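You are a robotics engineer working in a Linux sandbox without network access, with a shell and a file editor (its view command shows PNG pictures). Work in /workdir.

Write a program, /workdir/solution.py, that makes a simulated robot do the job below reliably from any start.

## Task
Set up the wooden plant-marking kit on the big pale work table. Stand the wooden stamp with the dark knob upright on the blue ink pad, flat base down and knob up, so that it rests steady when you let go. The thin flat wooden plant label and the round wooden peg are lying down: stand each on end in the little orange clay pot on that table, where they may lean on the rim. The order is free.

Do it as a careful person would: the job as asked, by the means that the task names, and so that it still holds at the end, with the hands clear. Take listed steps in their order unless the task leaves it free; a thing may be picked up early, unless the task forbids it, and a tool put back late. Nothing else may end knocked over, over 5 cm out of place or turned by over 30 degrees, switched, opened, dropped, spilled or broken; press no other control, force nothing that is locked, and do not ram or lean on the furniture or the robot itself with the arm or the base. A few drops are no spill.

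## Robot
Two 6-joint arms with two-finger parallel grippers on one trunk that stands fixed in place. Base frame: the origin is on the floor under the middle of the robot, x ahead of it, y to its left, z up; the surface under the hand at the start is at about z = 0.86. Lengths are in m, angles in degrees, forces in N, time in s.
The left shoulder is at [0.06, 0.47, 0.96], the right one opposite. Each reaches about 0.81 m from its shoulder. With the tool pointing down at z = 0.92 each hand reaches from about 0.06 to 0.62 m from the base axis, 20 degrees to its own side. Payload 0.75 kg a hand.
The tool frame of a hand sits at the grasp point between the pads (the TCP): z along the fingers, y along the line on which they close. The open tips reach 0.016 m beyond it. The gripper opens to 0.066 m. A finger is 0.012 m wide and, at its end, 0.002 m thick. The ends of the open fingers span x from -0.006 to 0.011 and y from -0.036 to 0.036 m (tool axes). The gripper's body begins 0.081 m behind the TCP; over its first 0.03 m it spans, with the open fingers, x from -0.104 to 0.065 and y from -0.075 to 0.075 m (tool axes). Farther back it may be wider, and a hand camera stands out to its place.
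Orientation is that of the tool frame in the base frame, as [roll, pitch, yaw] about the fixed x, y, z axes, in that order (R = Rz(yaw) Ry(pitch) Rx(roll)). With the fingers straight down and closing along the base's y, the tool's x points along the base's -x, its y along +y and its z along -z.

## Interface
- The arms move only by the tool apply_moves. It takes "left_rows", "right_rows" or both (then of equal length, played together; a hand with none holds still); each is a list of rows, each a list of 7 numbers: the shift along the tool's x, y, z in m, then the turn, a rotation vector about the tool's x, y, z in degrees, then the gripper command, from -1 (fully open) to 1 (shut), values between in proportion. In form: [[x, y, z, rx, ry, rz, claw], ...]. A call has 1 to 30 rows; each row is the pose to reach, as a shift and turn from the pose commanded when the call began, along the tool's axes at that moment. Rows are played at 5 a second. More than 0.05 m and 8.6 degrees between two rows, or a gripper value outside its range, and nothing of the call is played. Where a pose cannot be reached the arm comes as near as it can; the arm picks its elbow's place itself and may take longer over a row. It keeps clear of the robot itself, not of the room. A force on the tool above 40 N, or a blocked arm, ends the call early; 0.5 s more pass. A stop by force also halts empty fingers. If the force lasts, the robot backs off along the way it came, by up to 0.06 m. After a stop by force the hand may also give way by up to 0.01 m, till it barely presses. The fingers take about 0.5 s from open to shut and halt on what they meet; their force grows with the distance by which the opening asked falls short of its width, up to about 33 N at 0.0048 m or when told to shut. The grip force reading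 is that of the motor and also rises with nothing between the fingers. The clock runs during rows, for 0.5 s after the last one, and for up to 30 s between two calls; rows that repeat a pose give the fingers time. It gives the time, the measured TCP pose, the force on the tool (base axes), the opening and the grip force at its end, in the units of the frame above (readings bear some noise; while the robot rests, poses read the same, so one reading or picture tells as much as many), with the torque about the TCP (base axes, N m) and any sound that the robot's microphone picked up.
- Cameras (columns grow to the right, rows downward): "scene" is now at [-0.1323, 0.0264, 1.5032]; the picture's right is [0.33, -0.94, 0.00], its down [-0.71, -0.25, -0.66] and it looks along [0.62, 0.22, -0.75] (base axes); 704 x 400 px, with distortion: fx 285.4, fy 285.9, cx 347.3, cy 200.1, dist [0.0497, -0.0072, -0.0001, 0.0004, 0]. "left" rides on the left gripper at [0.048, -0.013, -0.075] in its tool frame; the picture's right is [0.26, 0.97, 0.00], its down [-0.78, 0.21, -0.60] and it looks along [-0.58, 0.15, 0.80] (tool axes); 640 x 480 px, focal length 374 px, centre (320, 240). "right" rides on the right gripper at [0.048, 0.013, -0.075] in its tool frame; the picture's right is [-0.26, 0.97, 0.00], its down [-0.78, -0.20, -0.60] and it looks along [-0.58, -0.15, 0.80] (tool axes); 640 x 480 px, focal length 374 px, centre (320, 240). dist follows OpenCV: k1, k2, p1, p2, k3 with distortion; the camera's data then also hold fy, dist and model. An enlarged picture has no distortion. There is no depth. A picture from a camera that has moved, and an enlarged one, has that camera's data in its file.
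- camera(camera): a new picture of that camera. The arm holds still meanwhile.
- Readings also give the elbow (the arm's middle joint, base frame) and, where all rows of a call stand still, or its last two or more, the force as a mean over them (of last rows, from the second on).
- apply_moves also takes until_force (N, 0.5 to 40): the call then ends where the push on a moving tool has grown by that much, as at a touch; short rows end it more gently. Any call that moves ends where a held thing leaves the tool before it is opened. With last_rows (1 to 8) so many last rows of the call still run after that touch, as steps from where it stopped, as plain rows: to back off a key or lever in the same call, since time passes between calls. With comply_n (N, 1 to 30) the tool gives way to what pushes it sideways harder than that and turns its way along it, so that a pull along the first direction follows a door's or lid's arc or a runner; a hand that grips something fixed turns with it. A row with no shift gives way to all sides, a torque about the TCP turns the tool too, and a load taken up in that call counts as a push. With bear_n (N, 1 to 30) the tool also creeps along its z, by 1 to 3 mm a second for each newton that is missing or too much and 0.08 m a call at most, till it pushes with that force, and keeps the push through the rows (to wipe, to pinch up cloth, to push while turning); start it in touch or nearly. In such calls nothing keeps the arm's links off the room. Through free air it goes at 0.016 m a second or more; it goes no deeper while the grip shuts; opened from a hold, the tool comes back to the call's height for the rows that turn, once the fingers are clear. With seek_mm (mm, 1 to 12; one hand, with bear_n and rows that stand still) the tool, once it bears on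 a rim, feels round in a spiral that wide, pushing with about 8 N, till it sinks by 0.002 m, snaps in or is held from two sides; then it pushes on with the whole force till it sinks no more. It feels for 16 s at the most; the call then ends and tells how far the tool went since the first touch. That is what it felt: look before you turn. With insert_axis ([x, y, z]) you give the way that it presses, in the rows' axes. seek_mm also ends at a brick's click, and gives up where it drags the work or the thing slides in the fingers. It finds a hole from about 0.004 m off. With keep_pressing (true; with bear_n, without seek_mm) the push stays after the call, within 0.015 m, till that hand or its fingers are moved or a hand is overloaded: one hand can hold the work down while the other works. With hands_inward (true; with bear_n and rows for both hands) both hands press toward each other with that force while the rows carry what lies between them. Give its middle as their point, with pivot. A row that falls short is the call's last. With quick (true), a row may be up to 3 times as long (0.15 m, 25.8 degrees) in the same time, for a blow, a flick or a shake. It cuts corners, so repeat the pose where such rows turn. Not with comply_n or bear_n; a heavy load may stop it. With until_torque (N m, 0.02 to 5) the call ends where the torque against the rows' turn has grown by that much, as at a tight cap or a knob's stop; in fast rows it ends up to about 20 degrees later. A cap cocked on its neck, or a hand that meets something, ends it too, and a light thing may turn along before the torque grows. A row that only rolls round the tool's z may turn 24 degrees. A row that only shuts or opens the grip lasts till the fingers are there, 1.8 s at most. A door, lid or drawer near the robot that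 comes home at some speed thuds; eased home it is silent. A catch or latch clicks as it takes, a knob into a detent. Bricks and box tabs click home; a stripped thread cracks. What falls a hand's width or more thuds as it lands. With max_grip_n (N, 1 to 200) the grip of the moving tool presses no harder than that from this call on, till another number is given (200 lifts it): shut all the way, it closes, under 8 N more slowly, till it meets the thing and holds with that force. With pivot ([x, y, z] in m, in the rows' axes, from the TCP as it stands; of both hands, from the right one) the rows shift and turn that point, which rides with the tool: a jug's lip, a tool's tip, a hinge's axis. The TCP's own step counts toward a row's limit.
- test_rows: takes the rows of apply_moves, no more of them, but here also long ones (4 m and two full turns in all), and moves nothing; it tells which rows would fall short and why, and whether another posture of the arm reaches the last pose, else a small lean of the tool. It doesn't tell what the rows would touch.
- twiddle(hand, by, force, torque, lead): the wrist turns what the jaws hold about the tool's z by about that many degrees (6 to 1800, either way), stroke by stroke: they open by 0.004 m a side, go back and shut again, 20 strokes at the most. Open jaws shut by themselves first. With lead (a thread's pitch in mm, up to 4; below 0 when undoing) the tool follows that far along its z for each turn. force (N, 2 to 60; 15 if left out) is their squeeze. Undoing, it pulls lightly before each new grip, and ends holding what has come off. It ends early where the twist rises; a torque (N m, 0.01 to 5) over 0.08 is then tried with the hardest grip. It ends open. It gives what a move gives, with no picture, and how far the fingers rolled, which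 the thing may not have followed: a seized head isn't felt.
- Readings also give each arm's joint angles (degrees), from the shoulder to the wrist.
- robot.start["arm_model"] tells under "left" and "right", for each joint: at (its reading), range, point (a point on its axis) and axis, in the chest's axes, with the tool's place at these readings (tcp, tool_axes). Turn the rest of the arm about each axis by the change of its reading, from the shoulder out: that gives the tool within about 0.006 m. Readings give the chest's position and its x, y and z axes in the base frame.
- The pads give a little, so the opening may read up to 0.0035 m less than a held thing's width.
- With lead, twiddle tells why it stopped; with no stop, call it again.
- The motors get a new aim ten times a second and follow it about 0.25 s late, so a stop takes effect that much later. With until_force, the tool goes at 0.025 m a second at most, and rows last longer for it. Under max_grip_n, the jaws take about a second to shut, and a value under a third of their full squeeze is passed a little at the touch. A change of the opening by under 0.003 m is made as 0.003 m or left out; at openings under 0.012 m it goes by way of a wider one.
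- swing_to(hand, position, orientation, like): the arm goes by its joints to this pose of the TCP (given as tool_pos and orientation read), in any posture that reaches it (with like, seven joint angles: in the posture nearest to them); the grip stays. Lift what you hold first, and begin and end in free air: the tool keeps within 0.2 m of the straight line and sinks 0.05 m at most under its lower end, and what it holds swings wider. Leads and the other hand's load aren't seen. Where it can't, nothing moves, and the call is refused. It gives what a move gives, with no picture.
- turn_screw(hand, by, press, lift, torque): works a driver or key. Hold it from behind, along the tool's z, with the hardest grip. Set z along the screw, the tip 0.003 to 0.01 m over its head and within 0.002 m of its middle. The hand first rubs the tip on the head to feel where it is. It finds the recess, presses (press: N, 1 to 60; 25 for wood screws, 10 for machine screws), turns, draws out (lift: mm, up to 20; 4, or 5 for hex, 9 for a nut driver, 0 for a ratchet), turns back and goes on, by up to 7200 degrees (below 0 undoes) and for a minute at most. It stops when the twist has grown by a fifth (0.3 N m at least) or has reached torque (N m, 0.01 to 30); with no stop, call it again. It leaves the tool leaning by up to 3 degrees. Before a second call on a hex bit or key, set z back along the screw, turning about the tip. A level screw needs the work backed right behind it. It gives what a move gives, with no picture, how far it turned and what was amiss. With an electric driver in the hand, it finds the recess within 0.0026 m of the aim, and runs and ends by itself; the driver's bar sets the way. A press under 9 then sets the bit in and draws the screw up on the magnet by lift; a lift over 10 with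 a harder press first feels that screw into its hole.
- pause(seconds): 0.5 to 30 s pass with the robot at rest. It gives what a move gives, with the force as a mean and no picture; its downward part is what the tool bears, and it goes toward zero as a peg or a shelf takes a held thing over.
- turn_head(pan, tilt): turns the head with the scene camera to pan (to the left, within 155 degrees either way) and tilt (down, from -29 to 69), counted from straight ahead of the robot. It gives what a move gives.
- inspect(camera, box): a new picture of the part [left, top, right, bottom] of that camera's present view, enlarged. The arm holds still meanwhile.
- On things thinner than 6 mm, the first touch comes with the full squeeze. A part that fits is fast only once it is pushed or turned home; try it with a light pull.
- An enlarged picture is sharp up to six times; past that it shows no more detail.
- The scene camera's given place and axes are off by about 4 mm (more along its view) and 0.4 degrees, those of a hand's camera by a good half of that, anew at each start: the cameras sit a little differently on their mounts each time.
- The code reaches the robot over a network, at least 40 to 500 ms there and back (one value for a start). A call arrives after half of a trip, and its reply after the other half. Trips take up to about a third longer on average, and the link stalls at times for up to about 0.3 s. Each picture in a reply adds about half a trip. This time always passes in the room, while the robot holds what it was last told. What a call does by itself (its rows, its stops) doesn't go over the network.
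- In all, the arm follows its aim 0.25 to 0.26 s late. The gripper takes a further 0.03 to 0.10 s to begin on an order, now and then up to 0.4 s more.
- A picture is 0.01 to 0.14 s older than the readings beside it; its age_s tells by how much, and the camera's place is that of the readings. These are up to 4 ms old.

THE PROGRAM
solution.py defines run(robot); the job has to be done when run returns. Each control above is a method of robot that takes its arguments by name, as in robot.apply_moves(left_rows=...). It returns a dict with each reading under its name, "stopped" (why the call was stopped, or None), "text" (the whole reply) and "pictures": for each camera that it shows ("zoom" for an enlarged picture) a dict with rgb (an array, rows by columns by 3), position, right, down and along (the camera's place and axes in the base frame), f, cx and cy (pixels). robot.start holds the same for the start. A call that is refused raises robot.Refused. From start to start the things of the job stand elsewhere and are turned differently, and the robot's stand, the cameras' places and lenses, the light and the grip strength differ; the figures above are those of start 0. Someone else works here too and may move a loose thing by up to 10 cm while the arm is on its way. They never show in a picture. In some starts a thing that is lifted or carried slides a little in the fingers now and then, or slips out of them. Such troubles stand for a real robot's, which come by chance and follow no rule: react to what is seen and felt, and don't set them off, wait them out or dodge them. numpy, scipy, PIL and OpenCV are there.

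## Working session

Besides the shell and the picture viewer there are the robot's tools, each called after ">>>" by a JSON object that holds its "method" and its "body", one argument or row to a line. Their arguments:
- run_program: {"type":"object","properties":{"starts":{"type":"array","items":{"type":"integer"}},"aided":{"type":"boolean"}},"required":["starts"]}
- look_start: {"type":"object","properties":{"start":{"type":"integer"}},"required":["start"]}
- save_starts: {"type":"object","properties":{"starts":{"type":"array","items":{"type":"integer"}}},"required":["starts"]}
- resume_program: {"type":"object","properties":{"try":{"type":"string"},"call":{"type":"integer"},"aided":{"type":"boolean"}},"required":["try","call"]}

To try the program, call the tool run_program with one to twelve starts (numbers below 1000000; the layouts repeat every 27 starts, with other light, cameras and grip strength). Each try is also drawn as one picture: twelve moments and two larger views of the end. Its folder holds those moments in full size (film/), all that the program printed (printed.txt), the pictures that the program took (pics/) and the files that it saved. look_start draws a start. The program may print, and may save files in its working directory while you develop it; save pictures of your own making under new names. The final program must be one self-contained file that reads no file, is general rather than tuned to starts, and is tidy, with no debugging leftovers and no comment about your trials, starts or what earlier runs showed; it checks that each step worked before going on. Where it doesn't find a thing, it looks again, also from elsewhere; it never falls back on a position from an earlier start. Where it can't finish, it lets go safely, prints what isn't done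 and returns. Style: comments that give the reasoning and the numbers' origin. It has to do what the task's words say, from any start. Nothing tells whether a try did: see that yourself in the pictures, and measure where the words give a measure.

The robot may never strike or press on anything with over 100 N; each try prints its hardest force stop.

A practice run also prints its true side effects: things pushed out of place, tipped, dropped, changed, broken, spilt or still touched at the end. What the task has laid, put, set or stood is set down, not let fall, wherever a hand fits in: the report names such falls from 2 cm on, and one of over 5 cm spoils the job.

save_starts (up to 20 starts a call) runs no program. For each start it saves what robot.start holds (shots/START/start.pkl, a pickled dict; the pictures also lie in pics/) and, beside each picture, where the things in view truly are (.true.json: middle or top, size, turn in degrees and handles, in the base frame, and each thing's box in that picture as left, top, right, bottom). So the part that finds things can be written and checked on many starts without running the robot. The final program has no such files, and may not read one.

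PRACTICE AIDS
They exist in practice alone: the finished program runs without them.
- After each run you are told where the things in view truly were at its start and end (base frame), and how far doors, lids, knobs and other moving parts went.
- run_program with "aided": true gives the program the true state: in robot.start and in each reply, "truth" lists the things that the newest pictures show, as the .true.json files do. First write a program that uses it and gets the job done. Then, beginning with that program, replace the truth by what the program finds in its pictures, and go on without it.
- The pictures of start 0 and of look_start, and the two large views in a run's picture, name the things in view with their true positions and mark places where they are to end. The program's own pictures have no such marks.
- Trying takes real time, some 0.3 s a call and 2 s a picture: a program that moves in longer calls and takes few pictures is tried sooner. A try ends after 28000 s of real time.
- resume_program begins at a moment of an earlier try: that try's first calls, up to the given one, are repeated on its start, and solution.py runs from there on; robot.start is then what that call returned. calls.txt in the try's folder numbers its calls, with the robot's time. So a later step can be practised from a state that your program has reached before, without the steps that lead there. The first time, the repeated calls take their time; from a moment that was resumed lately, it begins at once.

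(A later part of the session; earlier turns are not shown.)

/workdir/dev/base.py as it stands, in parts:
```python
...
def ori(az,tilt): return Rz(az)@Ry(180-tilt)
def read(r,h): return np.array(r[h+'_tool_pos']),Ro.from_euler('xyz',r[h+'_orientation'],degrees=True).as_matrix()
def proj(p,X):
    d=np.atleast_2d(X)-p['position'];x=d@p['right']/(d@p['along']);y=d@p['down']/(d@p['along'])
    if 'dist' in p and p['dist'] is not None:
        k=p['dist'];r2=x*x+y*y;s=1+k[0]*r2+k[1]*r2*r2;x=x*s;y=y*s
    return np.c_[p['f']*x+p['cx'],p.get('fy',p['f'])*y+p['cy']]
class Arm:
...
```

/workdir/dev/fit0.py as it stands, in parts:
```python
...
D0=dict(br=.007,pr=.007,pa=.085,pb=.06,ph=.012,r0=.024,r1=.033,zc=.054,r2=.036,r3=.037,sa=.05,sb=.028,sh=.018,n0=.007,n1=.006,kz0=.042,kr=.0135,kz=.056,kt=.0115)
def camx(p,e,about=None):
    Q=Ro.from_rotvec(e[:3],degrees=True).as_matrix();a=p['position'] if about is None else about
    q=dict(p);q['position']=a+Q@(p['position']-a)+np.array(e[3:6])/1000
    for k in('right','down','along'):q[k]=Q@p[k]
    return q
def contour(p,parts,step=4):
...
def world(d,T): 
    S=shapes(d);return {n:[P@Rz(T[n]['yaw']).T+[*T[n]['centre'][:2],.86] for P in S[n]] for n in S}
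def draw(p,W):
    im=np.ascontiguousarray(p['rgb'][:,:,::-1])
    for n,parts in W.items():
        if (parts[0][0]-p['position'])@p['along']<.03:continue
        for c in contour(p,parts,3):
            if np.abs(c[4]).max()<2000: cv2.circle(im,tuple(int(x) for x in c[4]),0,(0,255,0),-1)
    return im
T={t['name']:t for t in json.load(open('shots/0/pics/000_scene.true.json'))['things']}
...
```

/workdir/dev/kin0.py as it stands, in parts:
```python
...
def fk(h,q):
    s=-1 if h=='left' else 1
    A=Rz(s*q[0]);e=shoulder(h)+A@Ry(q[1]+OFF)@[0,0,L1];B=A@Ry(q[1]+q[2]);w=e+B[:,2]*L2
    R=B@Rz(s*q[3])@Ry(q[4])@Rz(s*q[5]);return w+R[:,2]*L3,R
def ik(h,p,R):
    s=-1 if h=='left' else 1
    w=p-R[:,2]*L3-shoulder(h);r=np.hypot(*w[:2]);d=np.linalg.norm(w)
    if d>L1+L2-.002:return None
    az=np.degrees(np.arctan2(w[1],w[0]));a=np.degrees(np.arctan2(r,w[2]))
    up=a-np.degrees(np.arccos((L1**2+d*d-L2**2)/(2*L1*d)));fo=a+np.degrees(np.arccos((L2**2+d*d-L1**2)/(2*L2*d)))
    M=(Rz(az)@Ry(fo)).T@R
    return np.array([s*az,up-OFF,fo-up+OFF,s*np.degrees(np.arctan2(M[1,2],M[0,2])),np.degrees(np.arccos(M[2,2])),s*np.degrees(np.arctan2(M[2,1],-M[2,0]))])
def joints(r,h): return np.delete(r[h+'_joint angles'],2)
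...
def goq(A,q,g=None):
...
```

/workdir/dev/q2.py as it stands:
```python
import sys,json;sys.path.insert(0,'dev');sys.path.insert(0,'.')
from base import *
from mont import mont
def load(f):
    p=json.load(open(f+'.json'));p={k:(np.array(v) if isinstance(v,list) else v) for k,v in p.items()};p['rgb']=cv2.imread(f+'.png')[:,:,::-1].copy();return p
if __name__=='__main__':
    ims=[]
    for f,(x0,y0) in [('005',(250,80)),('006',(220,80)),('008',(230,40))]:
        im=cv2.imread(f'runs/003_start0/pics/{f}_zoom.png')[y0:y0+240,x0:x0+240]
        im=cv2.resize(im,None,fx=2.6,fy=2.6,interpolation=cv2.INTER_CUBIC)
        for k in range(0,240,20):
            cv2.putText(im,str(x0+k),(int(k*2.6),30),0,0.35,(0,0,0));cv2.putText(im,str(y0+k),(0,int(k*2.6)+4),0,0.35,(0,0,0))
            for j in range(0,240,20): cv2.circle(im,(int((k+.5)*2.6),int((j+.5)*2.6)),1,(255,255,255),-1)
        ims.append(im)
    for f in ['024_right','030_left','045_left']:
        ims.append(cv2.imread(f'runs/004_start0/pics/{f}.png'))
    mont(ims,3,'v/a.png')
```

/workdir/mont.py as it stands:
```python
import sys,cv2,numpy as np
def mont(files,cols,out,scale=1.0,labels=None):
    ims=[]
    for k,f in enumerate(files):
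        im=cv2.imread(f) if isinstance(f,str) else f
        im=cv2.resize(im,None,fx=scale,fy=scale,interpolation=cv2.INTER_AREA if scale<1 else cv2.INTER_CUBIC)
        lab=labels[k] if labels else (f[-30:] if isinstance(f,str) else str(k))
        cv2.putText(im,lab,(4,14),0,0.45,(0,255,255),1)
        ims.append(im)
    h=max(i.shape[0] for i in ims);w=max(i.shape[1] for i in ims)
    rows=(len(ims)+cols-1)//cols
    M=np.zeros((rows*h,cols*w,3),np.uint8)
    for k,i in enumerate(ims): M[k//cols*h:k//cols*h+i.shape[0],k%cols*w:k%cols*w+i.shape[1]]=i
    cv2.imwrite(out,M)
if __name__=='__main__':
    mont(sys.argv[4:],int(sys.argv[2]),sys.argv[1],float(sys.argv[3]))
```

View /workdir/v/a.png

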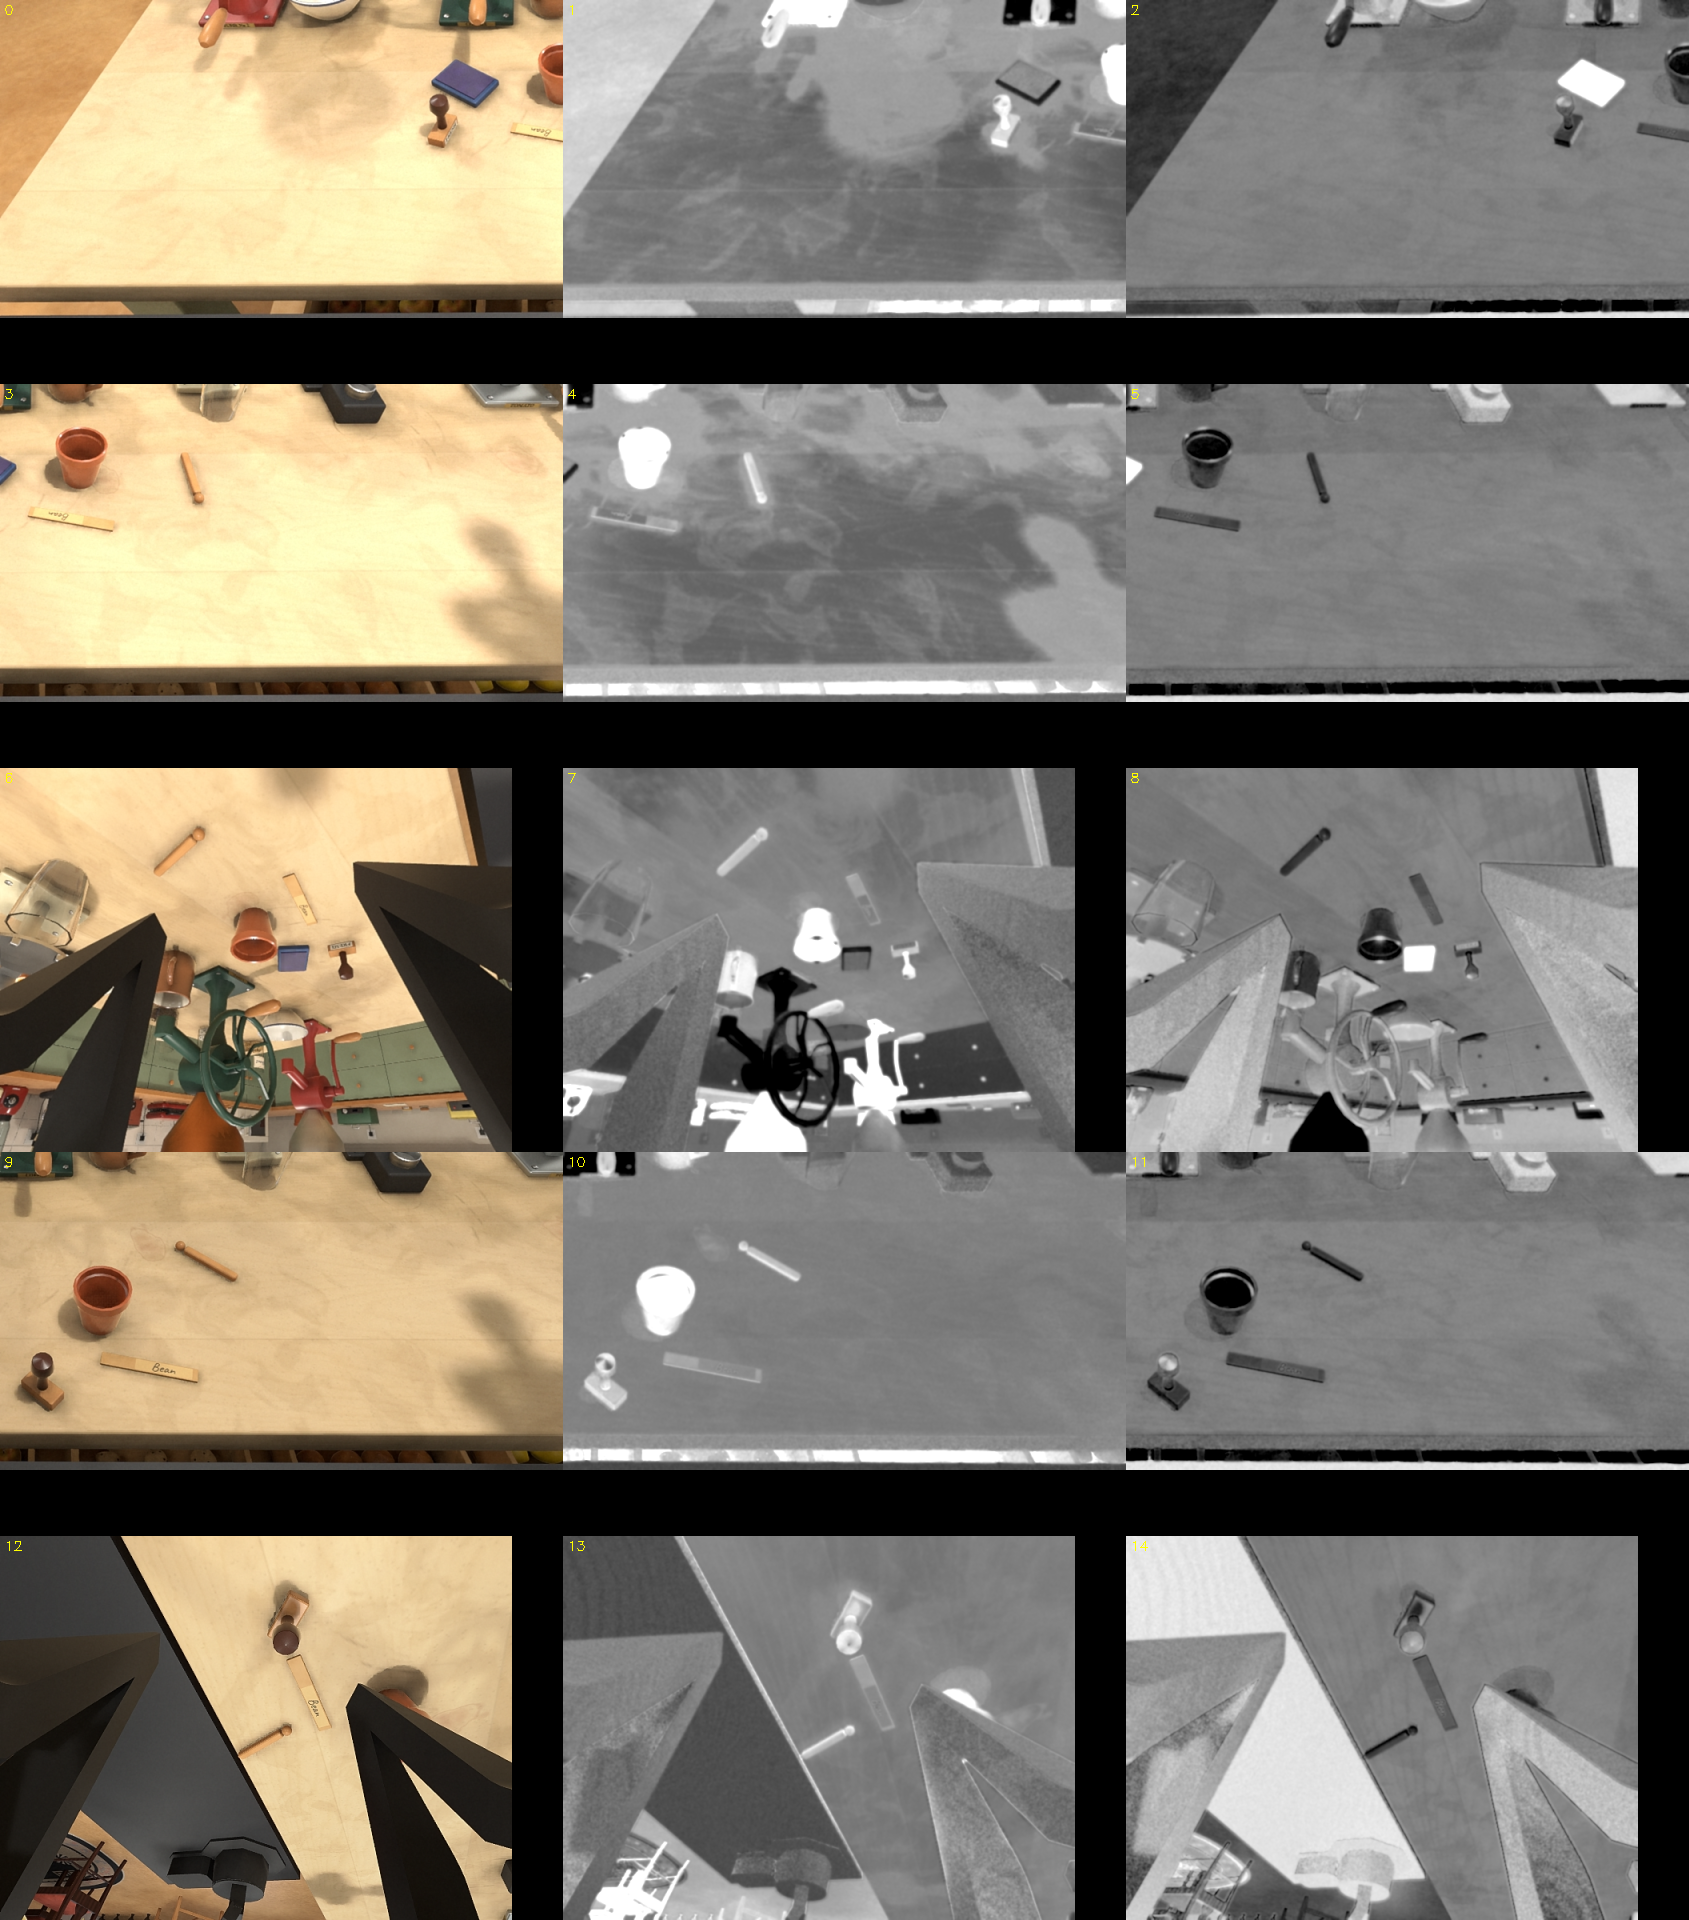

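```bash
cd /workdir; cat > dev/fit1.py <<'E'
import sys,json;sys.path.insert(0,'dev');sys.path.insert(0,'.')
from fit0 import *
exec(open('dev/kin0.py').read())
D1=dict(D0,br=.0074,pr=.0065,pa=.085,pb=.056,ph=.011,r0=.025,r1=.033,r2=.0366,r3=.037,sa=.0495,sb=.022,kr=.0138)
def chroma(rgb):
    f=np.log(cv2.GaussianBlur(rgb.astype('f4'),(0,0),1)+4);a=f[...,0]-f[...,1];b=f[...,2]-f[...,1];l=f[...,1]
    m=(l>np.log(110))&(abs(b+.28)<.15)&(abs(a-.15)<.12);m2=m&(rgb[...,0]<248)
    return a-np.median(a[m2]),b-np.median(b[m]),l-np.median(l[m])
def ramp(x,a,b): return np.clip((x-a)/(b-a),0,1)
def maps(rgb):
    a,b,l=chroma(rgb)
    wood=ramp(a-b,.05,.25)
    return {'ink pad':ramp(b,.1,.5)*(cv2.dilate((b>.6).astype('u1'),np.ones((9,9)))),'seedling pot':ramp(a,.05,.35),'dolly peg':wood,'plant label':ramp(-b,.02,.1),
     'rubber stamp':np.maximum(ramp(a,.03,.15),0)},(a,b,l)
def fingers(rgb):
    m=(cv2.GaussianBlur(rgb,(0,0),1.5).max(2)<85).astype('u1');a,b,l=chroma(rgb);m&=(a<.15)&(b<.55)
    m=cv2.morphologyEx(m,cv2.MORPH_OPEN,np.ones((7,7)));return cv2.dilate(m,np.ones((9,9)))
def sil(p,parts,shape):
    m=np.zeros(shape,'u1')
    for P in parts:
        if ((P-p['position'])@p['along']).min()<.03:continue
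        cv2.fillConvexPoly(m,(cv2.convexHull((proj(p,P)-.5).astype('f4'))*8).astype('i4'),1,shift=3)
    return m
def fitcam(p,W,about,hand,sig=(3,10)):
    M,_=maps(p['rgb']);bad=fingers(p['rgb']) if hand else np.zeros(p['rgb'].shape[:2],'u1');sh=bad.shape;S=70
    tot=0
    for n in W:
        m=sil(dict(p,cx=p['cx']+S,cy=p['cy']+S),W[n],(sh[0]+2*S,sh[1]+2*S)).astype('f4');ring=cv2.dilate(m,np.ones((15,15)))-m
        if m.sum()==0:continue
        k=cv2.GaussianBlur(m/m.sum()-ring/ring.sum(),(0,0),3)
        tot=tot+cv2.matchTemplate(k,(M[n]*(1-bad)).astype('f4'),cv2.TM_CCORR)
    if np.isscalar(tot):return None
    j,i=np.unravel_index(tot.argmax(),tot.shape);du,dv=S-i,S-j
    x=np.zeros(6);rv=np.degrees((-du*p['down']+dv*p['right'])/p['f']);x[:3]=rv
    x[3:]=1000*((p['position']-about)-Ro.from_rotvec(rv,degrees=True).apply(p['position']-about))
    for rng in [14,14,12,10,8,6,4,3,3]:
        q=camx(p,x,about);X=[];N=[];Tt=[];nm=[]
        for n in W:
            if ((np.vstack(W[n])-q['position'])@q['along']).min()<.03:continue
            C=[c for c in contour(q,W[n]) if 0<c[4][0]<sh[1] and 0<c[4][1]<sh[0]]
            if not C:continue
            u=np.array([c[4] for c in C]);nn=np.array([c[5] for c in C]);s=np.arange(-rng,rng+.1,.5);P=u[:,None]+s[None,:,None]*nn[:,None]
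            V=map_coordinates(M[n],[P[...,1]-.5,P[...,0]-.5],order=1,mode='nearest');B=map_coordinates(bad,[P[...,1],P[...,0]],order=0,cval=1).max(1)
            c=np.cumsum(V-.5,1);k=c.argmax(1);g=(B==0)&(k>0)&(k<len(s)-1)
            for cc,kk,gg in zip(C,k,g):
                if gg: X.append((1-cc[3])*W[n][cc[0]][cc[1]]+cc[3]*W[n][cc[0]][cc[2]]);N.append(cc[5]);Tt.append(cc[4]+(s[kk]+.25)*cc[5]);nm.append(n)
        if len(X)<10:return None
        X,N,Tt=map(np.array,(X,N,Tt));f=lambda x:((proj(camx(p,x,about),X)-Tt)*N).sum(1)
        for _ in range(3):
            r=f(x);J=np.array([(f(x+e*.01)-r)/.01 for e in np.eye(6)]).T;w=1/(1+(r/(rng/3))**2)/9
            P0=np.diag([1/sig[0]**2]*3+[1/sig[1]**2]*3);H=J.T@(J*w[:,None])+P0;x=x-np.linalg.solve(H,J.T@(w*r)+P0@x)
    return x,np.sqrt(np.diag(np.linalg.inv(H))),np.median(abs(r)),{n[-4:]:nm.count(n) for n in set(nm)}
if __name__=='__main__':
    np.set_printoptions(precision=1)
    ims=[];out=[]
    for s in [0,17,23,9]:
        log=pickle.load(open(f'runs/005_start{s}/log.pkl','rb'));W=world(D1,log[-1]['truth'])
        for k,e in enumerate(log):
            if k==0:continue
            p=e['pic'];h=e['cam']
            about=read(e['read'],h)[0] if h!='scene' else p['position']
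            o=fitcam(p,W,about,h!='scene',(3,10) if h!='scene' else(.4,4))
            if o is None:continue
            x=o[0];R=read(e['read'],h)[1] if h!='scene' else np.eye(3)
            print(s,h[0],k,'rot',x[:3],'tr',x[3:],'tool rot',R.T@x[:3],'sd',o[1][:3].max().round(1),o[1][3:].max().round(1),round(o[2],1),len(o[3]),joints(e['read'],h).round() if h!='scene' else '')
            if h!='scene':out.append((s,h,joints(e['read'],h),x,o[1]))
            if s==17 and k>2:ims.append(draw(camx(p,x,about),W))
    pickle.dump(out,open('dev/errs.pkl','wb'))
    mont(ims[:9],3,'v/a.png',.9)
E
python3 dev/fit1.py
```

```text
0 s 1 rot [-0.2  0.5 -0.2] tr [-3.6 -1.9 -1.1] tool rot [-0.2  0.5 -0.2] sd 0.2 3.1 0.3 5 
0 s 2 rot [-0.2  0.5 -0.2] tr [-3.  -1.7 -2. ] tool rot [-0.2  0.5 -0.2] sd 0.3 3.5 0.3 2 
0 l 3 rot [ 2.2 -1.8 -2.5] tr [ 1.1  1.3 -6.4] tool rot [-0.3 -3.1  2.2] sd 0.4 1.6 0.3 4 [ 42.  25.  49.  34. 100. 121.]
0 l 4 rot [ 2.1  0.2 -1. ] tr [ 4.1  1.6 -1. ] tool rot [-0.3  2.1  1. ] sd 0.5 2.1 0.7 5 [ 53.  22.  45.  -6. 120. -30.]
0 l 5 rot [ 2.6  1.5 -2.2] tr [7.4 4.1 0.4] tool rot [1.5 2.8 2. ] sd 0.5 2.5 0.7 4 [ 35.  -0.  85.   8.  88. -45.]
0 l 6 rot [ 2.9 -3.2 -2.7] tr [-0.8  1.3 -4. ] tool rot [ 0.9 -2.5  4.4] sd 0.7 2.4 0.3 3 [ 54.  -4.  96.  10.  59. 130.]
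0 l 7 rot [ 1.9  1.2 -1.7] tr [14.5  2.2  2.2] tool rot [0.8 1.3 2.4] sd 0.5 2.1 0.3 5 [ 72.  18.  57. -19. 116. -32.]
0 r 8 rot [-0.6 -5.6  4. ] tr [-2.2  7.5  1.7] tool rot [-3.5 -0.6 -5.9] sd 0.7 3.1 0.3 4 [ 69.  30.  36.   4.  91. 151.]
0 r 9 rot [-0.9 -5.2  4.1] tr [-0.   4.7  2. ] tool rot [-2.   2.8 -5.7] sd 0.6 2.1 0.3 3 [  67.   34.   35.   -2.   88. -150.]
0 r 10 rot [ 0.3 -5.8  3.7] tr [-1.2  2.6 -1.7] tool rot [-2.  -2.2 -6.2] sd 0.9 4.1 0.6 4 [ 53.  19.  60.  26.  81. 106.]
0 r 11 rot [-2.8 -5.5  4.6] tr [-0.1 -1.8  2.7] tool rot [ 3.   1.3 -7. ] sd 0.7 5.1 0.3 4 [ 46. -36. 117.   8.  72. -41.]
0 r 12 rot [ 0.1 -3.7  4.7] tr [-2.8  2.  -0.5] tool rot [ 3.  -1.8 -4.9] sd 1.0 4.4 0.3 4 [ 71.  17.  50.  -2. 109.   5.]
17 s 1 rot [-0.2  0.1 -0.1] tr [-0.5 -1.3  0.1] tool rot [-0.2  0.1 -0.1] sd 0.3 3.5 0.3 4 
17 s 2 rot [-0.2  0.  -0.2] tr [-2.3 -0.9  1.9] tool rot [-0.2  0.  -0.2] sd 0.3 3.3 0.3 3 
17 l 3 rot [ 2.1  0.4 -2.3] tr [-1.8  5.1  0.8] tool rot [-0.1  1.9  2.5] sd 0.8 5.3 0.3 4 [ 68. -22. 111. -10.  64.  31.]
17 l 4 rot [ 1.   0.6 -2.8] tr [-1.6  5.7  0. ] tool rot [1.  1.1 2.6] sd 0.6 2.6 0.3 5 [50.  5. 83.  3. 71. -9.]
17 l 5 rot [ 0.2  1.3 -2.5] tr [-6.   5.6  1.3] tool rot [1.2 0.5 2.5] sd 0.9 4.2 0.7 5 [ 49.  24.  42.   0. 113. -26.]
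17 l 6 rot [ 1.3  1.6 -0.2] tr [-3.5 -2.5  0.7] tool rot [1.1 1.8 0.1] sd 1.1 4.1 0.7 4 [60. 17. 68. -5. 75. -9.]
17 l 7 rot [ 1.2  0.7 -1.7] tr [  4.1   4.8 -10.1] tool rot [ 0.1 -1.4  1.7] sd 0.9 4.2 0.5 5 [  64.   23.   49.  -18.   74. -124.]
17 r 8 rot [ 0.5  0.8 -1.9] tr [ 0.  -2.4  0.6] tool rot [-0.4  0.8  2. ] sd 1.1 3.8 0.3 4 [61. 22. 55. -5. 99. 50.]
17 r 9 rot [ 1.5  1.5 -1.8] tr [ 0.2 -0.4  0.2] tool rot [-1.2 -0.5  2.4] sd 0.9 5.3 0.3 4 [ 30. -26. 104.   7.  81. -38.]
17 r 10 rot [ 0.7  0.3 -1.8] tr [-2.3 -2.4  0.2] tool rot [-0.7 -0.2  1.8] sd 1.2 5.3 0.3 4 [ 49.  25.  43.   0. 112.   8.]
17 r 11 rot [ 1.8  1.1 -1.9] tr [-2.3 -5.  -1.2] tool rot [ 0.5 -0.5  2.7] sd 1.0 4.5 0.3 5 [  67.   19.   57.  -30.   80. -143.]
17 r 12 rot [ 0.4  1.  -1.9] tr [ 0.4 -3.7  1.2] tool rot [-0.1  1.   1.9] sd 1.0 4.8 0.3 4 [ 70.  17.  50.  -6. 111.  74.]
23 s 1 rot [0.5 0.2 0.3] tr [-0.8  4.6 -0.6] tool rot [0.5 0.2 0.3] sd 0.3 3.5 0.7 3 
23 s 2 rot [0.4 0.1 0.3] tr [-4.3  5.6  2.2] tool rot [0.4 0.1 0.3] sd 0.2 3.0 0.7 4 
23 l 3 rot [ 1.2 -1.9 -0.1] tr [2.  1.8 3.5] tool rot [-1.9  1.2  0.3] sd 0.4 1.5 0.6 4 [ 58.  25.  53.   3.  97. -31.]
23 l 4 rot [ 1.2 -0.1 -0.8] tr [7.1 8.5 2.4] tool rot [-0.   1.3  0.6] sd 0.6 3.5 0.8 5 [ 35.   1.  84.  21.  89. -46.]
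23 l 5 rot [ 0.8 -1.6 -0.2] tr [ 0.4 -2.1  3. ] tool rot [1.4 0.3 1. ] sd 0.4 1.4 0.3 3 [  61.   38.   35.    2.   79. -168.]
23 l 6 rot [ 1.6 -0.8 -0.9] tr [7.1 3.  0.5] tool rot [0.  1.7 1.1] sd 0.7 4.4 0.7 5 [ 23.  -3.  81.  25.  93. -77.]
23 l 7 rot [ 0.1 -0.3 -0.6] tr [6.4 3.2 2.2] tool rot [-0.2 -0.1  0.6] sd 0.8 2.7 0.3 5 [ 64.  27.  43.  -2. 103.   1.]
23 r 8 rot [-2.2  0.4 -0.1] tr [ 2.1 -2.6 -5.7] tool rot [-0.4  2.2  0.3] sd 0.6 3.2 0.4 4 [  8.  -7. 100.  26.  85. -87.]
23 r 9 rot [-1.7 -1.9 -0.3] tr [-0.5 -1.7 -1.3] tool rot [ 2.2 -0.9  1. ] sd 0.6 2.2 0.7 4 [ 42.  22.  60.  17. 115.  16.]
23 r 10 rot [-3.7 -0.8 -0.9] tr [4.7 8.5 3.3] tool rot [0.8 3.7 1. ] sd 0.5 1.9 0.7 5 [ 45.  12.  74.  -4.  98. -44.]
23 r 11 rot [-0.8 -2.4 -0.6] tr [ 1.3 -0.4  0.6] tool rot [ 2.2 -1.3  0.4] sd 0.9 4.6 0.7 4 [60. -8. 86. -3. 98. 21.]
23 r 12 rot [-3.1 -3.5 -1.8] tr [-2.6 10.4  3.3] tool rot [-2.1  4.3  1.5] sd 0.4 1.4 0.5 4 [  63.   22.   55.  -15.  103. -101.]
9 s 1 rot [ 0. -0.  0.] tr [ 1.4 -0.1 -0.4] tool rot [ 0. -0.  0.] sd 0.3 3.5 0.7 3 
9 s 2 rot [-0.   0.   0.2] tr [ 2.3 -0.5 -1.4] tool rot [-0.   0.   0.2] sd 0.3 3.4 0.3 3 
9 l 3 rot [ 2.3  1.1 -0.2] tr [2.3 1.9 3.1] tool rot [ 2.2  1.3 -0.1] sd 0.6 3.3 0.3 4 [ 44.  17.  57.   7. 108. -78.]
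9 l 4 rot [ 2.  -0.5 -0.2] tr [ 0.3  6.5 -4.3] tool rot [ 0.1 -1.8  0.8] sd 0.8 3.9 0.3 4 [ 59.  11.  67.   6.  66. 144.]
9 l 5 rot [ 1.4 -0.3  0.6] tr [ 0.2  8.  -1.8] tool rot [ 1.5 -0.2  0.1] sd 0.9 3.7 0.3 4 [  67.   32.   36.  -18.   91. -137.]
9 l 6 rot [2.1 1.6 0. ] tr [ 7.   3.3 -0.3] tool rot [ 2.3 -1.1  0.7] sd 0.9 4.1 0.3 5 [  54.   16.   57.  -16.   93. -115.]
9 l 7 rot [ 3.2 -0.6  0.9] tr [ 3.8 -1.3  2.9] tool rot [-3.2  0.9 -0.5] sd 0.9 4.5 0.6 4 [ 75.  21.  52.  -7. 103.  47.]
9 r 8 rot [ 0.7  2.2 -1.2] tr [-8.7 -6.4  4.3] tool rot [0.5 1.8 1.8] sd 0.9 4.2 0.9 4 [ 56.  19.  58.  20.  88. 106.]
9 r 9 rot [ 0.9  2.  -1.9] tr [-8.6 -9.   0.7] tool rot [-2.   0.4  2.1] sd 1.0 4.9 0.6 4 [ 62.   9.  66.  -2. 101.   7.]
9 r 10 rot [-0.3  2.5 -1.4] tr [-9.1 -2.   3.1] tool rot [1.6 0.1 2.4] sd 1.1 5.5 0.3 4 [ 64.  16.  58.   8.  81. 137.]
9 r 11 rot [-0.1  2.7 -1.6] tr [ 1.6 -4.4  5. ] tool rot [-2.6 -0.9  1.6] sd 0.7 2.9 0.7 5 [ 56.  36.  30.   0. 114. -56.]
9 r 12 rot [ 2.9  2.8 -2.6] tr [ 0.6 -5.6 10.4] tool rot [-0.7 -3.1  3.7] sd 0.6 4.0 0.4 4 [ 20. -10. 101.  26.  80. -84.]
```

View /workdir/v/a.png

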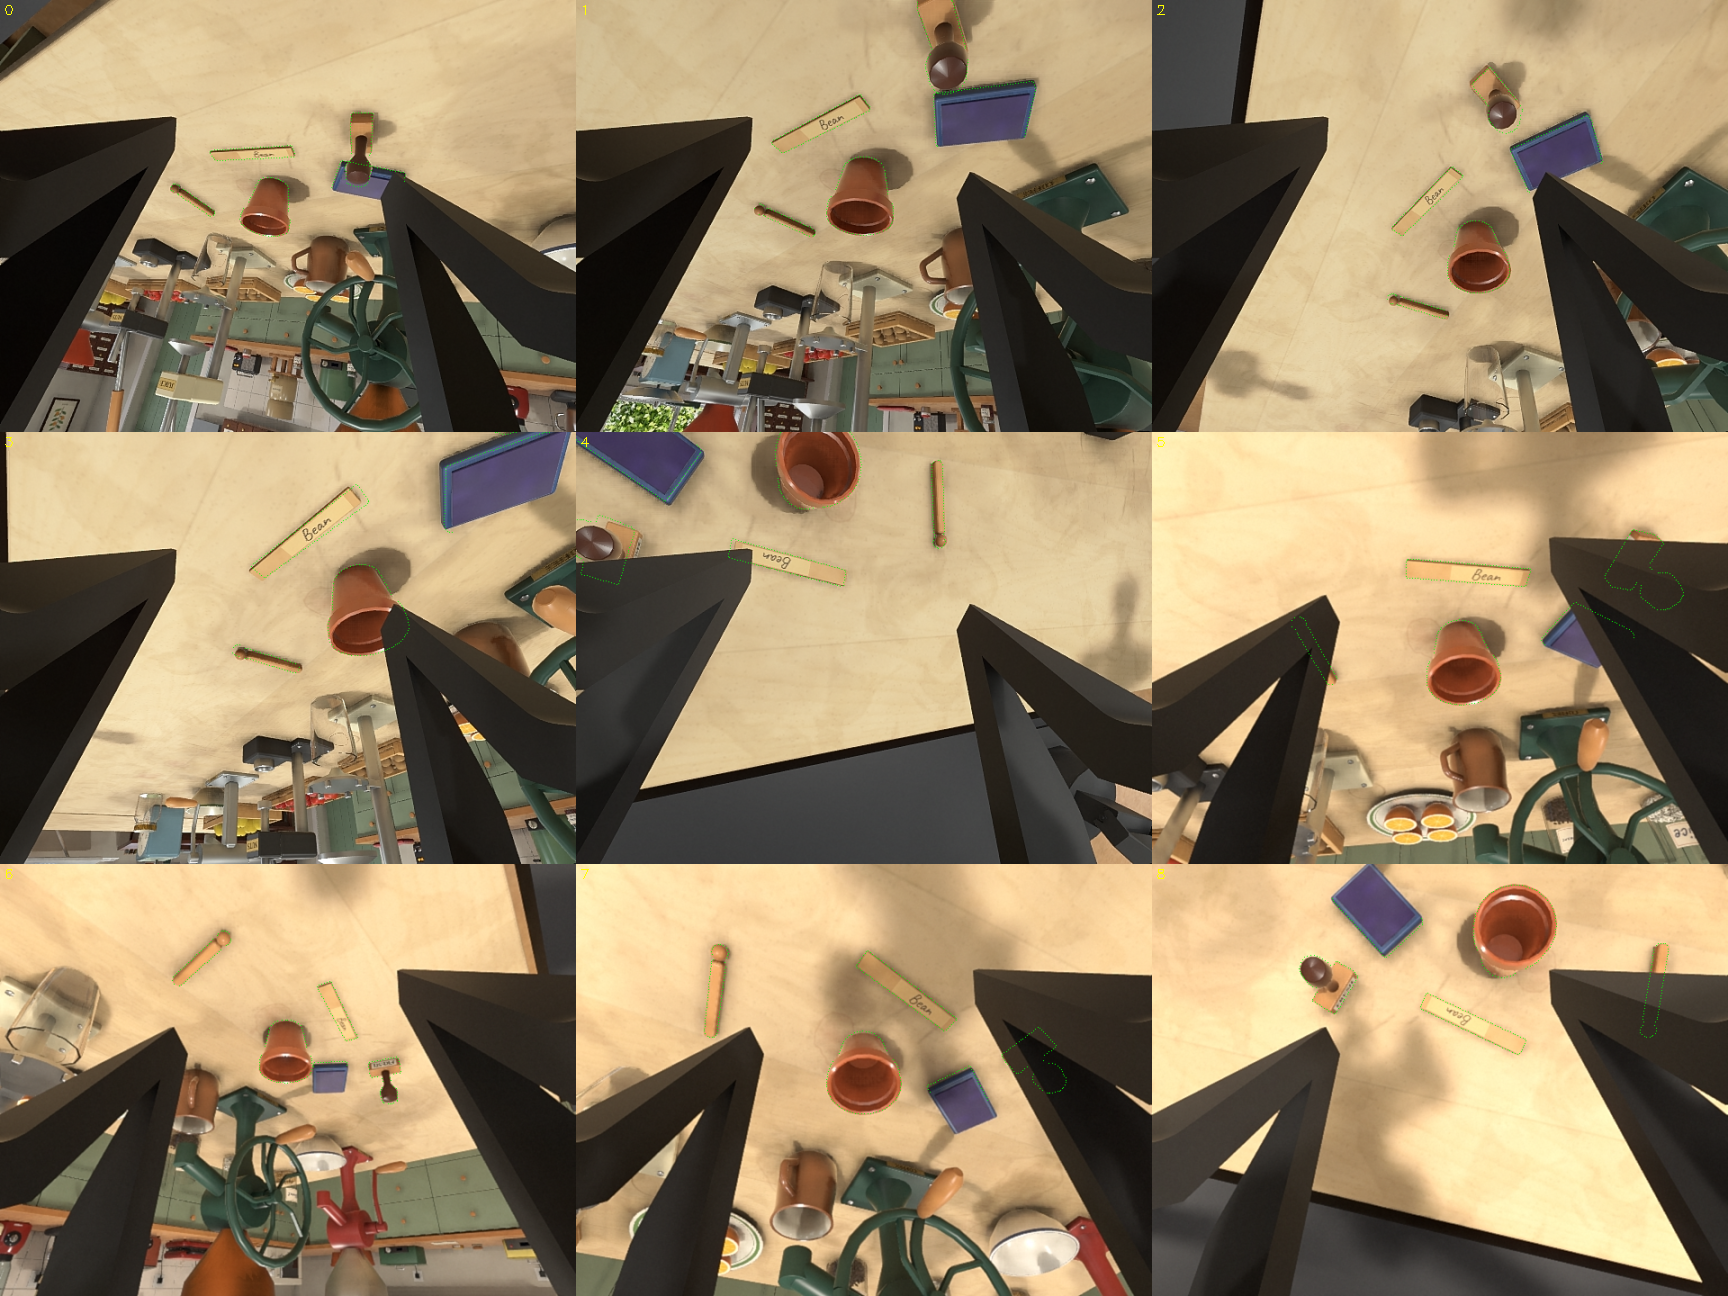

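```bash
cd /workdir; sed -i 's/return x,np.sqrt(np.diag(np.linalg.inv(H))),np.median(abs(r)),{n\[-4:\]:nm.count(n) for n in set(nm)}/return x,np.sqrt(np.diag(np.linalg.inv(H))),np.median(abs(r)),{n[-4:]:nm.count(n) for n in set(nm)},H/; s/out.append((s,h,joints(e\[.read.\],h),x,o\[1\]))/out.append((s,h,joints(e["read"],h),x,o[4],o[2]))/; s/for rng in \[14,14,12,10,8,6,4,3,3\]/for rng in [20,20,14,14,12,10,8,8,6,6,4,4,3,3]/' dev/fit1.py; python3 dev/fit1.py >/dev/null; cat > dev/q4.py <<'E'
import sys;sys.path.insert(0,'dev')
from base import *
exec(open('dev/kin0.py').read())
np.set_printoptions(precision=1)
E=pickle.load(open('dev/errs.pkl','rb'))
def jac(h,q):
    p,R=fk(h,q);J=[]
    for e in np.eye(6):
        a,B=fk(h,q+e*.01);J.append(np.r_[Ro.from_matrix(B@R.T).as_rotvec(degrees=True),(a-p)*1000]/.01)
    return np.array(J).T,R
for mode in ['q','q+t','q+t+tool','world']:
  tot=0;allr=[]
  for s in[0,17,23,9]:
    for h in('left','right'):
        D=[e for e in E if e[0]==s and e[1]==h];A=[];b=[];AA=[]
        for e in D:
            J,R=jac(h,e[2]);Z=np.zeros((3,3))
            B={'q':J,'q+t':np.c_[J,np.r_[Z,np.eye(3)]*2],'q+t+tool':np.c_[J,np.r_[Z,np.eye(3)]*2,np.r_[R,Z]*.3,np.r_[Z,R]],'world':np.diag([1,1,1,2,2,2])}[mode]
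            L=np.linalg.cholesky(np.linalg.inv(np.linalg.inv(e[4])+np.diag([.3]*3+[1]*3)**2)).T;A.append(L@B);b.append(L@e[3]);AA.append(B)
        A=np.vstack(A);b=np.hstack(b);x=np.linalg.solve(A.T@A+np.eye(A.shape[1])/9,A.T@b);c=((A@x-b)**2).sum();tot+=c
        r=np.array([e[3]-B@x for e,B in zip(D,AA)]);allr+=list(r)
        if mode in('q','q+t'):print(mode,s,h,x,'chi2',round(c),'rms',r.std(0))
  print(mode,tot,np.std(allr,0))
E
python3 dev/q4.py
```

```text
q 0 left [ 0.1  1.3 -1.5 -1.8  1.8 -2.1] chi2 49 rms [0.3 1.3 0.4 5.4 1.1 1. ]
q 0 right [ 1.4 -0.4  0.5 -3.2 -1.5 -4.6] chi2 19 rms [0.4 0.1 0.1 2.3 1.7 2.2]
q 17 left [-0.9  0.1 -0.   1.6  1.2 -3.1] chi2 60 rms [0.5 0.4 0.9 2.4 3.4 3.6]
q 17 right [-0.5 -0.3  0.1  1.1  0.3  1.8] chi2 4 rms [0.2 0.2 0.1 1.7 1.1 0.4]
q 23 left [ 0.3  0.1 -0.8 -1.8  0.5 -0.3] chi2 47 rms [0.4 0.7 0.3 2.9 3.1 0.7]
q 23 right [ 1.4  1.9 -2.8 -2.8  1.7  1.9] chi2 54 rms [1.3 0.7 0.4 1.3 4.2 3. ]
q 9 left [-0.2  0.6 -1.  -0.9  2.1 -0.5] chi2 22 rms [0.6 0.6 0.4 3.1 3.3 1.8]
q 9 right [-1.3 -0.2 -0.6  2.9  1.9  1.7] chi2 48 rms [0.6 0.7 0.4 5.7 3.7 2.1]
q 303.02970672189804 [0.6 0.8 0.5 3.9 3.  2.3]
q+t 0 left [ 0.1  0.6 -0.6 -1.7  1.9 -2.1  1.7 -2.   0. ] chi2 42 rms [0.3 1.3 0.4 5.1 0.8 1.2]
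q+t 0 right [ 0.7 -0.2  0.4 -3.2 -1.4 -5.2 -3.5  1.7  0.5] chi2 11 rms [0.3 0.1 0.1 1.3 1.9 2. ]
q+t 17 left [-1.   0.9 -0.6  1.6  0.9 -3.2 -1.4  1.8  1.3] chi2 57 rms [0.5 0.4 0.9 2.6 3.4 3.3]
q+t 17 right [-0.2 -0.4 -0.1  1.   0.6  2.   1.1 -0.4 -1.2] chi2 3 rms [0.1 0.2 0.  1.4 0.9 0.6]
q+t 23 left [ 1.   0.5  0.2 -1.8 -0.8  0.1  1.6  3.   4.1] chi2 30 rms [0.4 0.7 0.4 1.9 2.7 0.8]
q+t 23 right [ 0.8  1.9 -2.  -2.9  1.2  1.3 -1.5  1.8  2.2] chi2 46 rms [1.2 0.6 0.4 1.9 4.5 2.9]
q+t 9 left [ 0.   0.2  0.2 -0.8  1.8 -0.2  2.1 -1.1  1.9] chi2 15 rms [0.6 0.6 0.4 3.1 3.4 1.4]
q+t 9 right [-0.4  0.6 -0.2  2.8  0.7  2.2  1.8 -4.1  4.6] chi2 25 rms [0.6 0.8 0.3 4.4 2.9 2. ]
q+t 228.98549730065764 [0.6 0.8 0.4 3.4 2.9 2.2]
q+t+tool 158.8498623197277 [0.5 0.6 0.5 2.7 2.4 2.2]
world 688.9111618698895 [0.8 1.  0.5 3.7 3.3 3.2]
```

```bash
cd /workdir && cat > dev/e4.py <<'E'
def run(robot):
    A={h:Arm(robot,h) for h in('left','right')};log=[];T={}
    def shot(c,box=None,h='right'):
        r=robot.camera(camera=c) if box is None else robot.inspect(camera=c,box=[int(b) for b in box])
        for t in r['truth']:T[t['name']]=t
        p=list(r['pictures'].values())[0]
        log.append(dict(cam=c,box=box,pic=p,truth=dict(T),read={k:v for k,v in A[h].last.items() if k!='pictures'}))
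        return p
    def park(h): goq(A[h],ik(h,np.array([.25,.55 if h=='left' else -.55,1.16]),ori(0,0)))
    park('left');park('right')
    robot.turn_head(pan=0,tilt=45)
    p=shot('scene')
    def zoom(X,w,h='left'):
        u,v=proj(p,np.array(X))[0];shot('scene',[u-w,v-w*0.568,u+w,v+w*0.568],h)
    zoom([.65,.06,1.05],110);zoom([.65,.45,1.05],120)
    c=np.array([.3,0.08,1.07]);ray=c-p['position'];ray/=np.linalg.norm(ray);z=np.array([0,-1.,0]);z-=ray*(ray@z);z/=np.linalg.norm(z)
    for x,g in((ray,-1),(ray,.45),(np.cross(ray,z),.45),(-np.cross(ray,z),-1)):
        R=np.c_[x,np.cross(z,x),z];q=ik('left',c+z*.1,R);goq(A['left'],q,g);zoom(c,100)
    park('left')
    for h,pos,az,t in(('right',[.38,-.25,1.1],50,25),('right',[.42,-.22,1.05],60,10),('left',[.38,.33,1.1],-50,25),('left',[.4,.1,1.1],20,20)):
        goq(A[h],ik(h,np.array(pos),ori(az,t)),-1);shot(h,h=h);park(h)
    pickle.dump(log,open('log.pkl','wb'))
E
cat dev/base.py dev/kin0.py dev/e4.py | sed "s/^    print(A.h,'q'.*$//" > solution.py; python3 - <<'E'
exec(open('/workdir/solution.py').read())
c=np.array([.3,0.08,1.07]);ray=c-[-.12,0,1.51];ray/=np.linalg.norm(ray);z=np.array([0,-1.,0]);z-=ray*(ray@z);z/=np.linalg.norm(z)
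for x in(ray,np.cross(ray,z),-np.cross(ray,z)):print(ik('left',c+z*.1,np.c_[x,np.cross(z,x),z]))
for h,pos,az,t in(('right',[.38,-.25,1.1],50,25),('right',[.42,-.22,1.05],60,10),('left',[.38,.33,1.1],-50,25),('left',[.4,.1,1.1],20,20)):print(ik(h,np.array(pos),ori(az,t)))
E
```

```text
[  51.5434   11.6108  111.1531  124.2013   41.3223 -179.5982]
[ 51.5434  11.6108 111.1531 124.2013  41.3223 -89.5982]
[ 51.5434  11.6108 111.1531 124.2013  41.3223  90.4018]
[ 30.3011  -9.7922  96.8445   8.7498  69.4667 -21.0676]
[ 32.6947   9.1901  80.7345   4.6235  81.199  -27.6582]
[ 15.8148 -15.704  102.6048  14.4141  72.537  -36.0262]
[ 54.9743  28.2587  43.8627 -19.7203 101.7767  69.8734]
```

```bash
cd /workdir && sed -i 's/((ray,-1),(ray,.45),/((-ray,-1),(-ray,.45),/' dev/e4.py && cat dev/base.py dev/kin0.py dev/e4.py | sed "s/^    print(A.h,'q'.*$//" > solution.py
```

```text
(no output)
```

>>> {"method": "run_program", "body": {
  "starts": [17],
  "aided": true
}}

```text
start 17: the program ran to its end; ended at 60 s after 29 calls; force stops 0; side effects: none; picture: runs/006_start17/film.png
truly, at the start (base frame, m): rubber stamp middle [0.423, 0.107, 0.896], turned -19.0 degrees; ink pad middle [0.517, 0.082, 0.867], turned 55.0 degrees; dolly peg middle [0.493, -0.228, 0.867], turned -177.0 degrees; seedling pot middle [0.5, -0.063, 0.894], turned 87.0 degrees; plant label middle [0.418, -0.047, 0.862], turned -13.0 degrees; coffee mill crank middle [0.619, 0.06, 1.051], turned to 0.0 degrees (shut 0.0, open 360.0); citrus press ram middle [0.65, -0.3, 1.122], slid to 0.0 (shut 0.0, open 0.075); drinking glass middle [0.65, -0.3, 0.91], turned -71.0 degrees
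truly, at the end (base frame, m): rubber stamp middle [0.423, 0.107, 0.896], turned -19.0 degrees; ink pad middle [0.517, 0.082, 0.867], turned 55.0 degrees; dolly peg middle [0.493, -0.228, 0.867], turned -177.0 degrees; seedling pot middle [0.5, -0.063, 0.894], turned 87.0 degrees; plant label middle [0.418, -0.047, 0.862], turned -13.0 degrees; grain mill crank middle [0.597, 0.457, 0.965], turned to 0.0 degrees (shut 0.0, open 360.0); nutcracker ram middle [0.65, -0.52, 1.05], slid to 0.0 (shut 0.0, open 0.06)
truly, parts that move: coffee mill crank turns from 0 (shut) to 360 (open) degrees: 0 at the start, 0 to 0 on the way, 0 at the end; citrus press ram slides from 0 (shut) to 75 (open) mm: 0 at the start, 0 to 0 on the way, 0 at the end; grain mill crank turns from 0 (shut) to 360 (open) degrees: 0 at the start, 0 to 0 on the way, 0 at the end; nutcracker ram slides from 0 (shut) to 60 (open) mm: 0 at the start, 0 to 0 on the way, 0 at the end; citrus press lever turns from 0 (shut) to 110 (open) degrees: 0 at the start, 0 to 0 on the way, 0 at the end
```

```bash
cd /workdir; cat > dev/q5.py <<'E'
import sys;sys.path.insert(0,'dev');sys.path.insert(0,'.')
from fit1 import *
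log=pickle.load(open('runs/006_start17/log.pkl','rb'))
ims=[]
for k in (3,4,5,6):
    e=log[k];p=camx(e['pic'],[-.2,.05,-.15,-1.5,-1,1]);pos,R=read(e['read'],'left')
    R=Ro.from_rotvec([1.2,.7,-2.3],degrees=True).as_matrix()@R
    # rectify onto the tool plane facing the camera, 3 px a mm
    ax=1 if k<5 else 0
    a,z=np.meshgrid((np.arange(780)/3-130)/1000,(np.arange(870)/3-260)/1000,indexing='ij')
    X=pos+a[...,None]*R[:,ax]+z[...,None]*R[:,2];uv=proj(p,X.reshape(-1,3)).reshape(780,870,2).astype('f4')
    im=cv2.remap(p['rgb'][:,:,::-1].copy(),uv[...,0]-.5,uv[...,1]-.5,1);im=(255*(im/255.)**.6).astype('u1')
    for zz in range(-240,30,20):
        cv2.putText(im,str(zz),((zz+260)*3-12,30),0,.4,(0,0,255))
        for aa in range(-120,130,20):
            cv2.circle(im,((zz+260)*3,(aa+130)*3),2,(0,255,0) if aa else (0,0,255),-1);cv2.putText(im,str(aa),(0,(aa+130)*3+4),0,.4,(0,0,255))
    ims.append(im)
mont(ims[1:3]+ims[3:]+ims[:1],2,'v/a.png',.85)
E
python3 dev/q5.py
```

```text
(no output)
```

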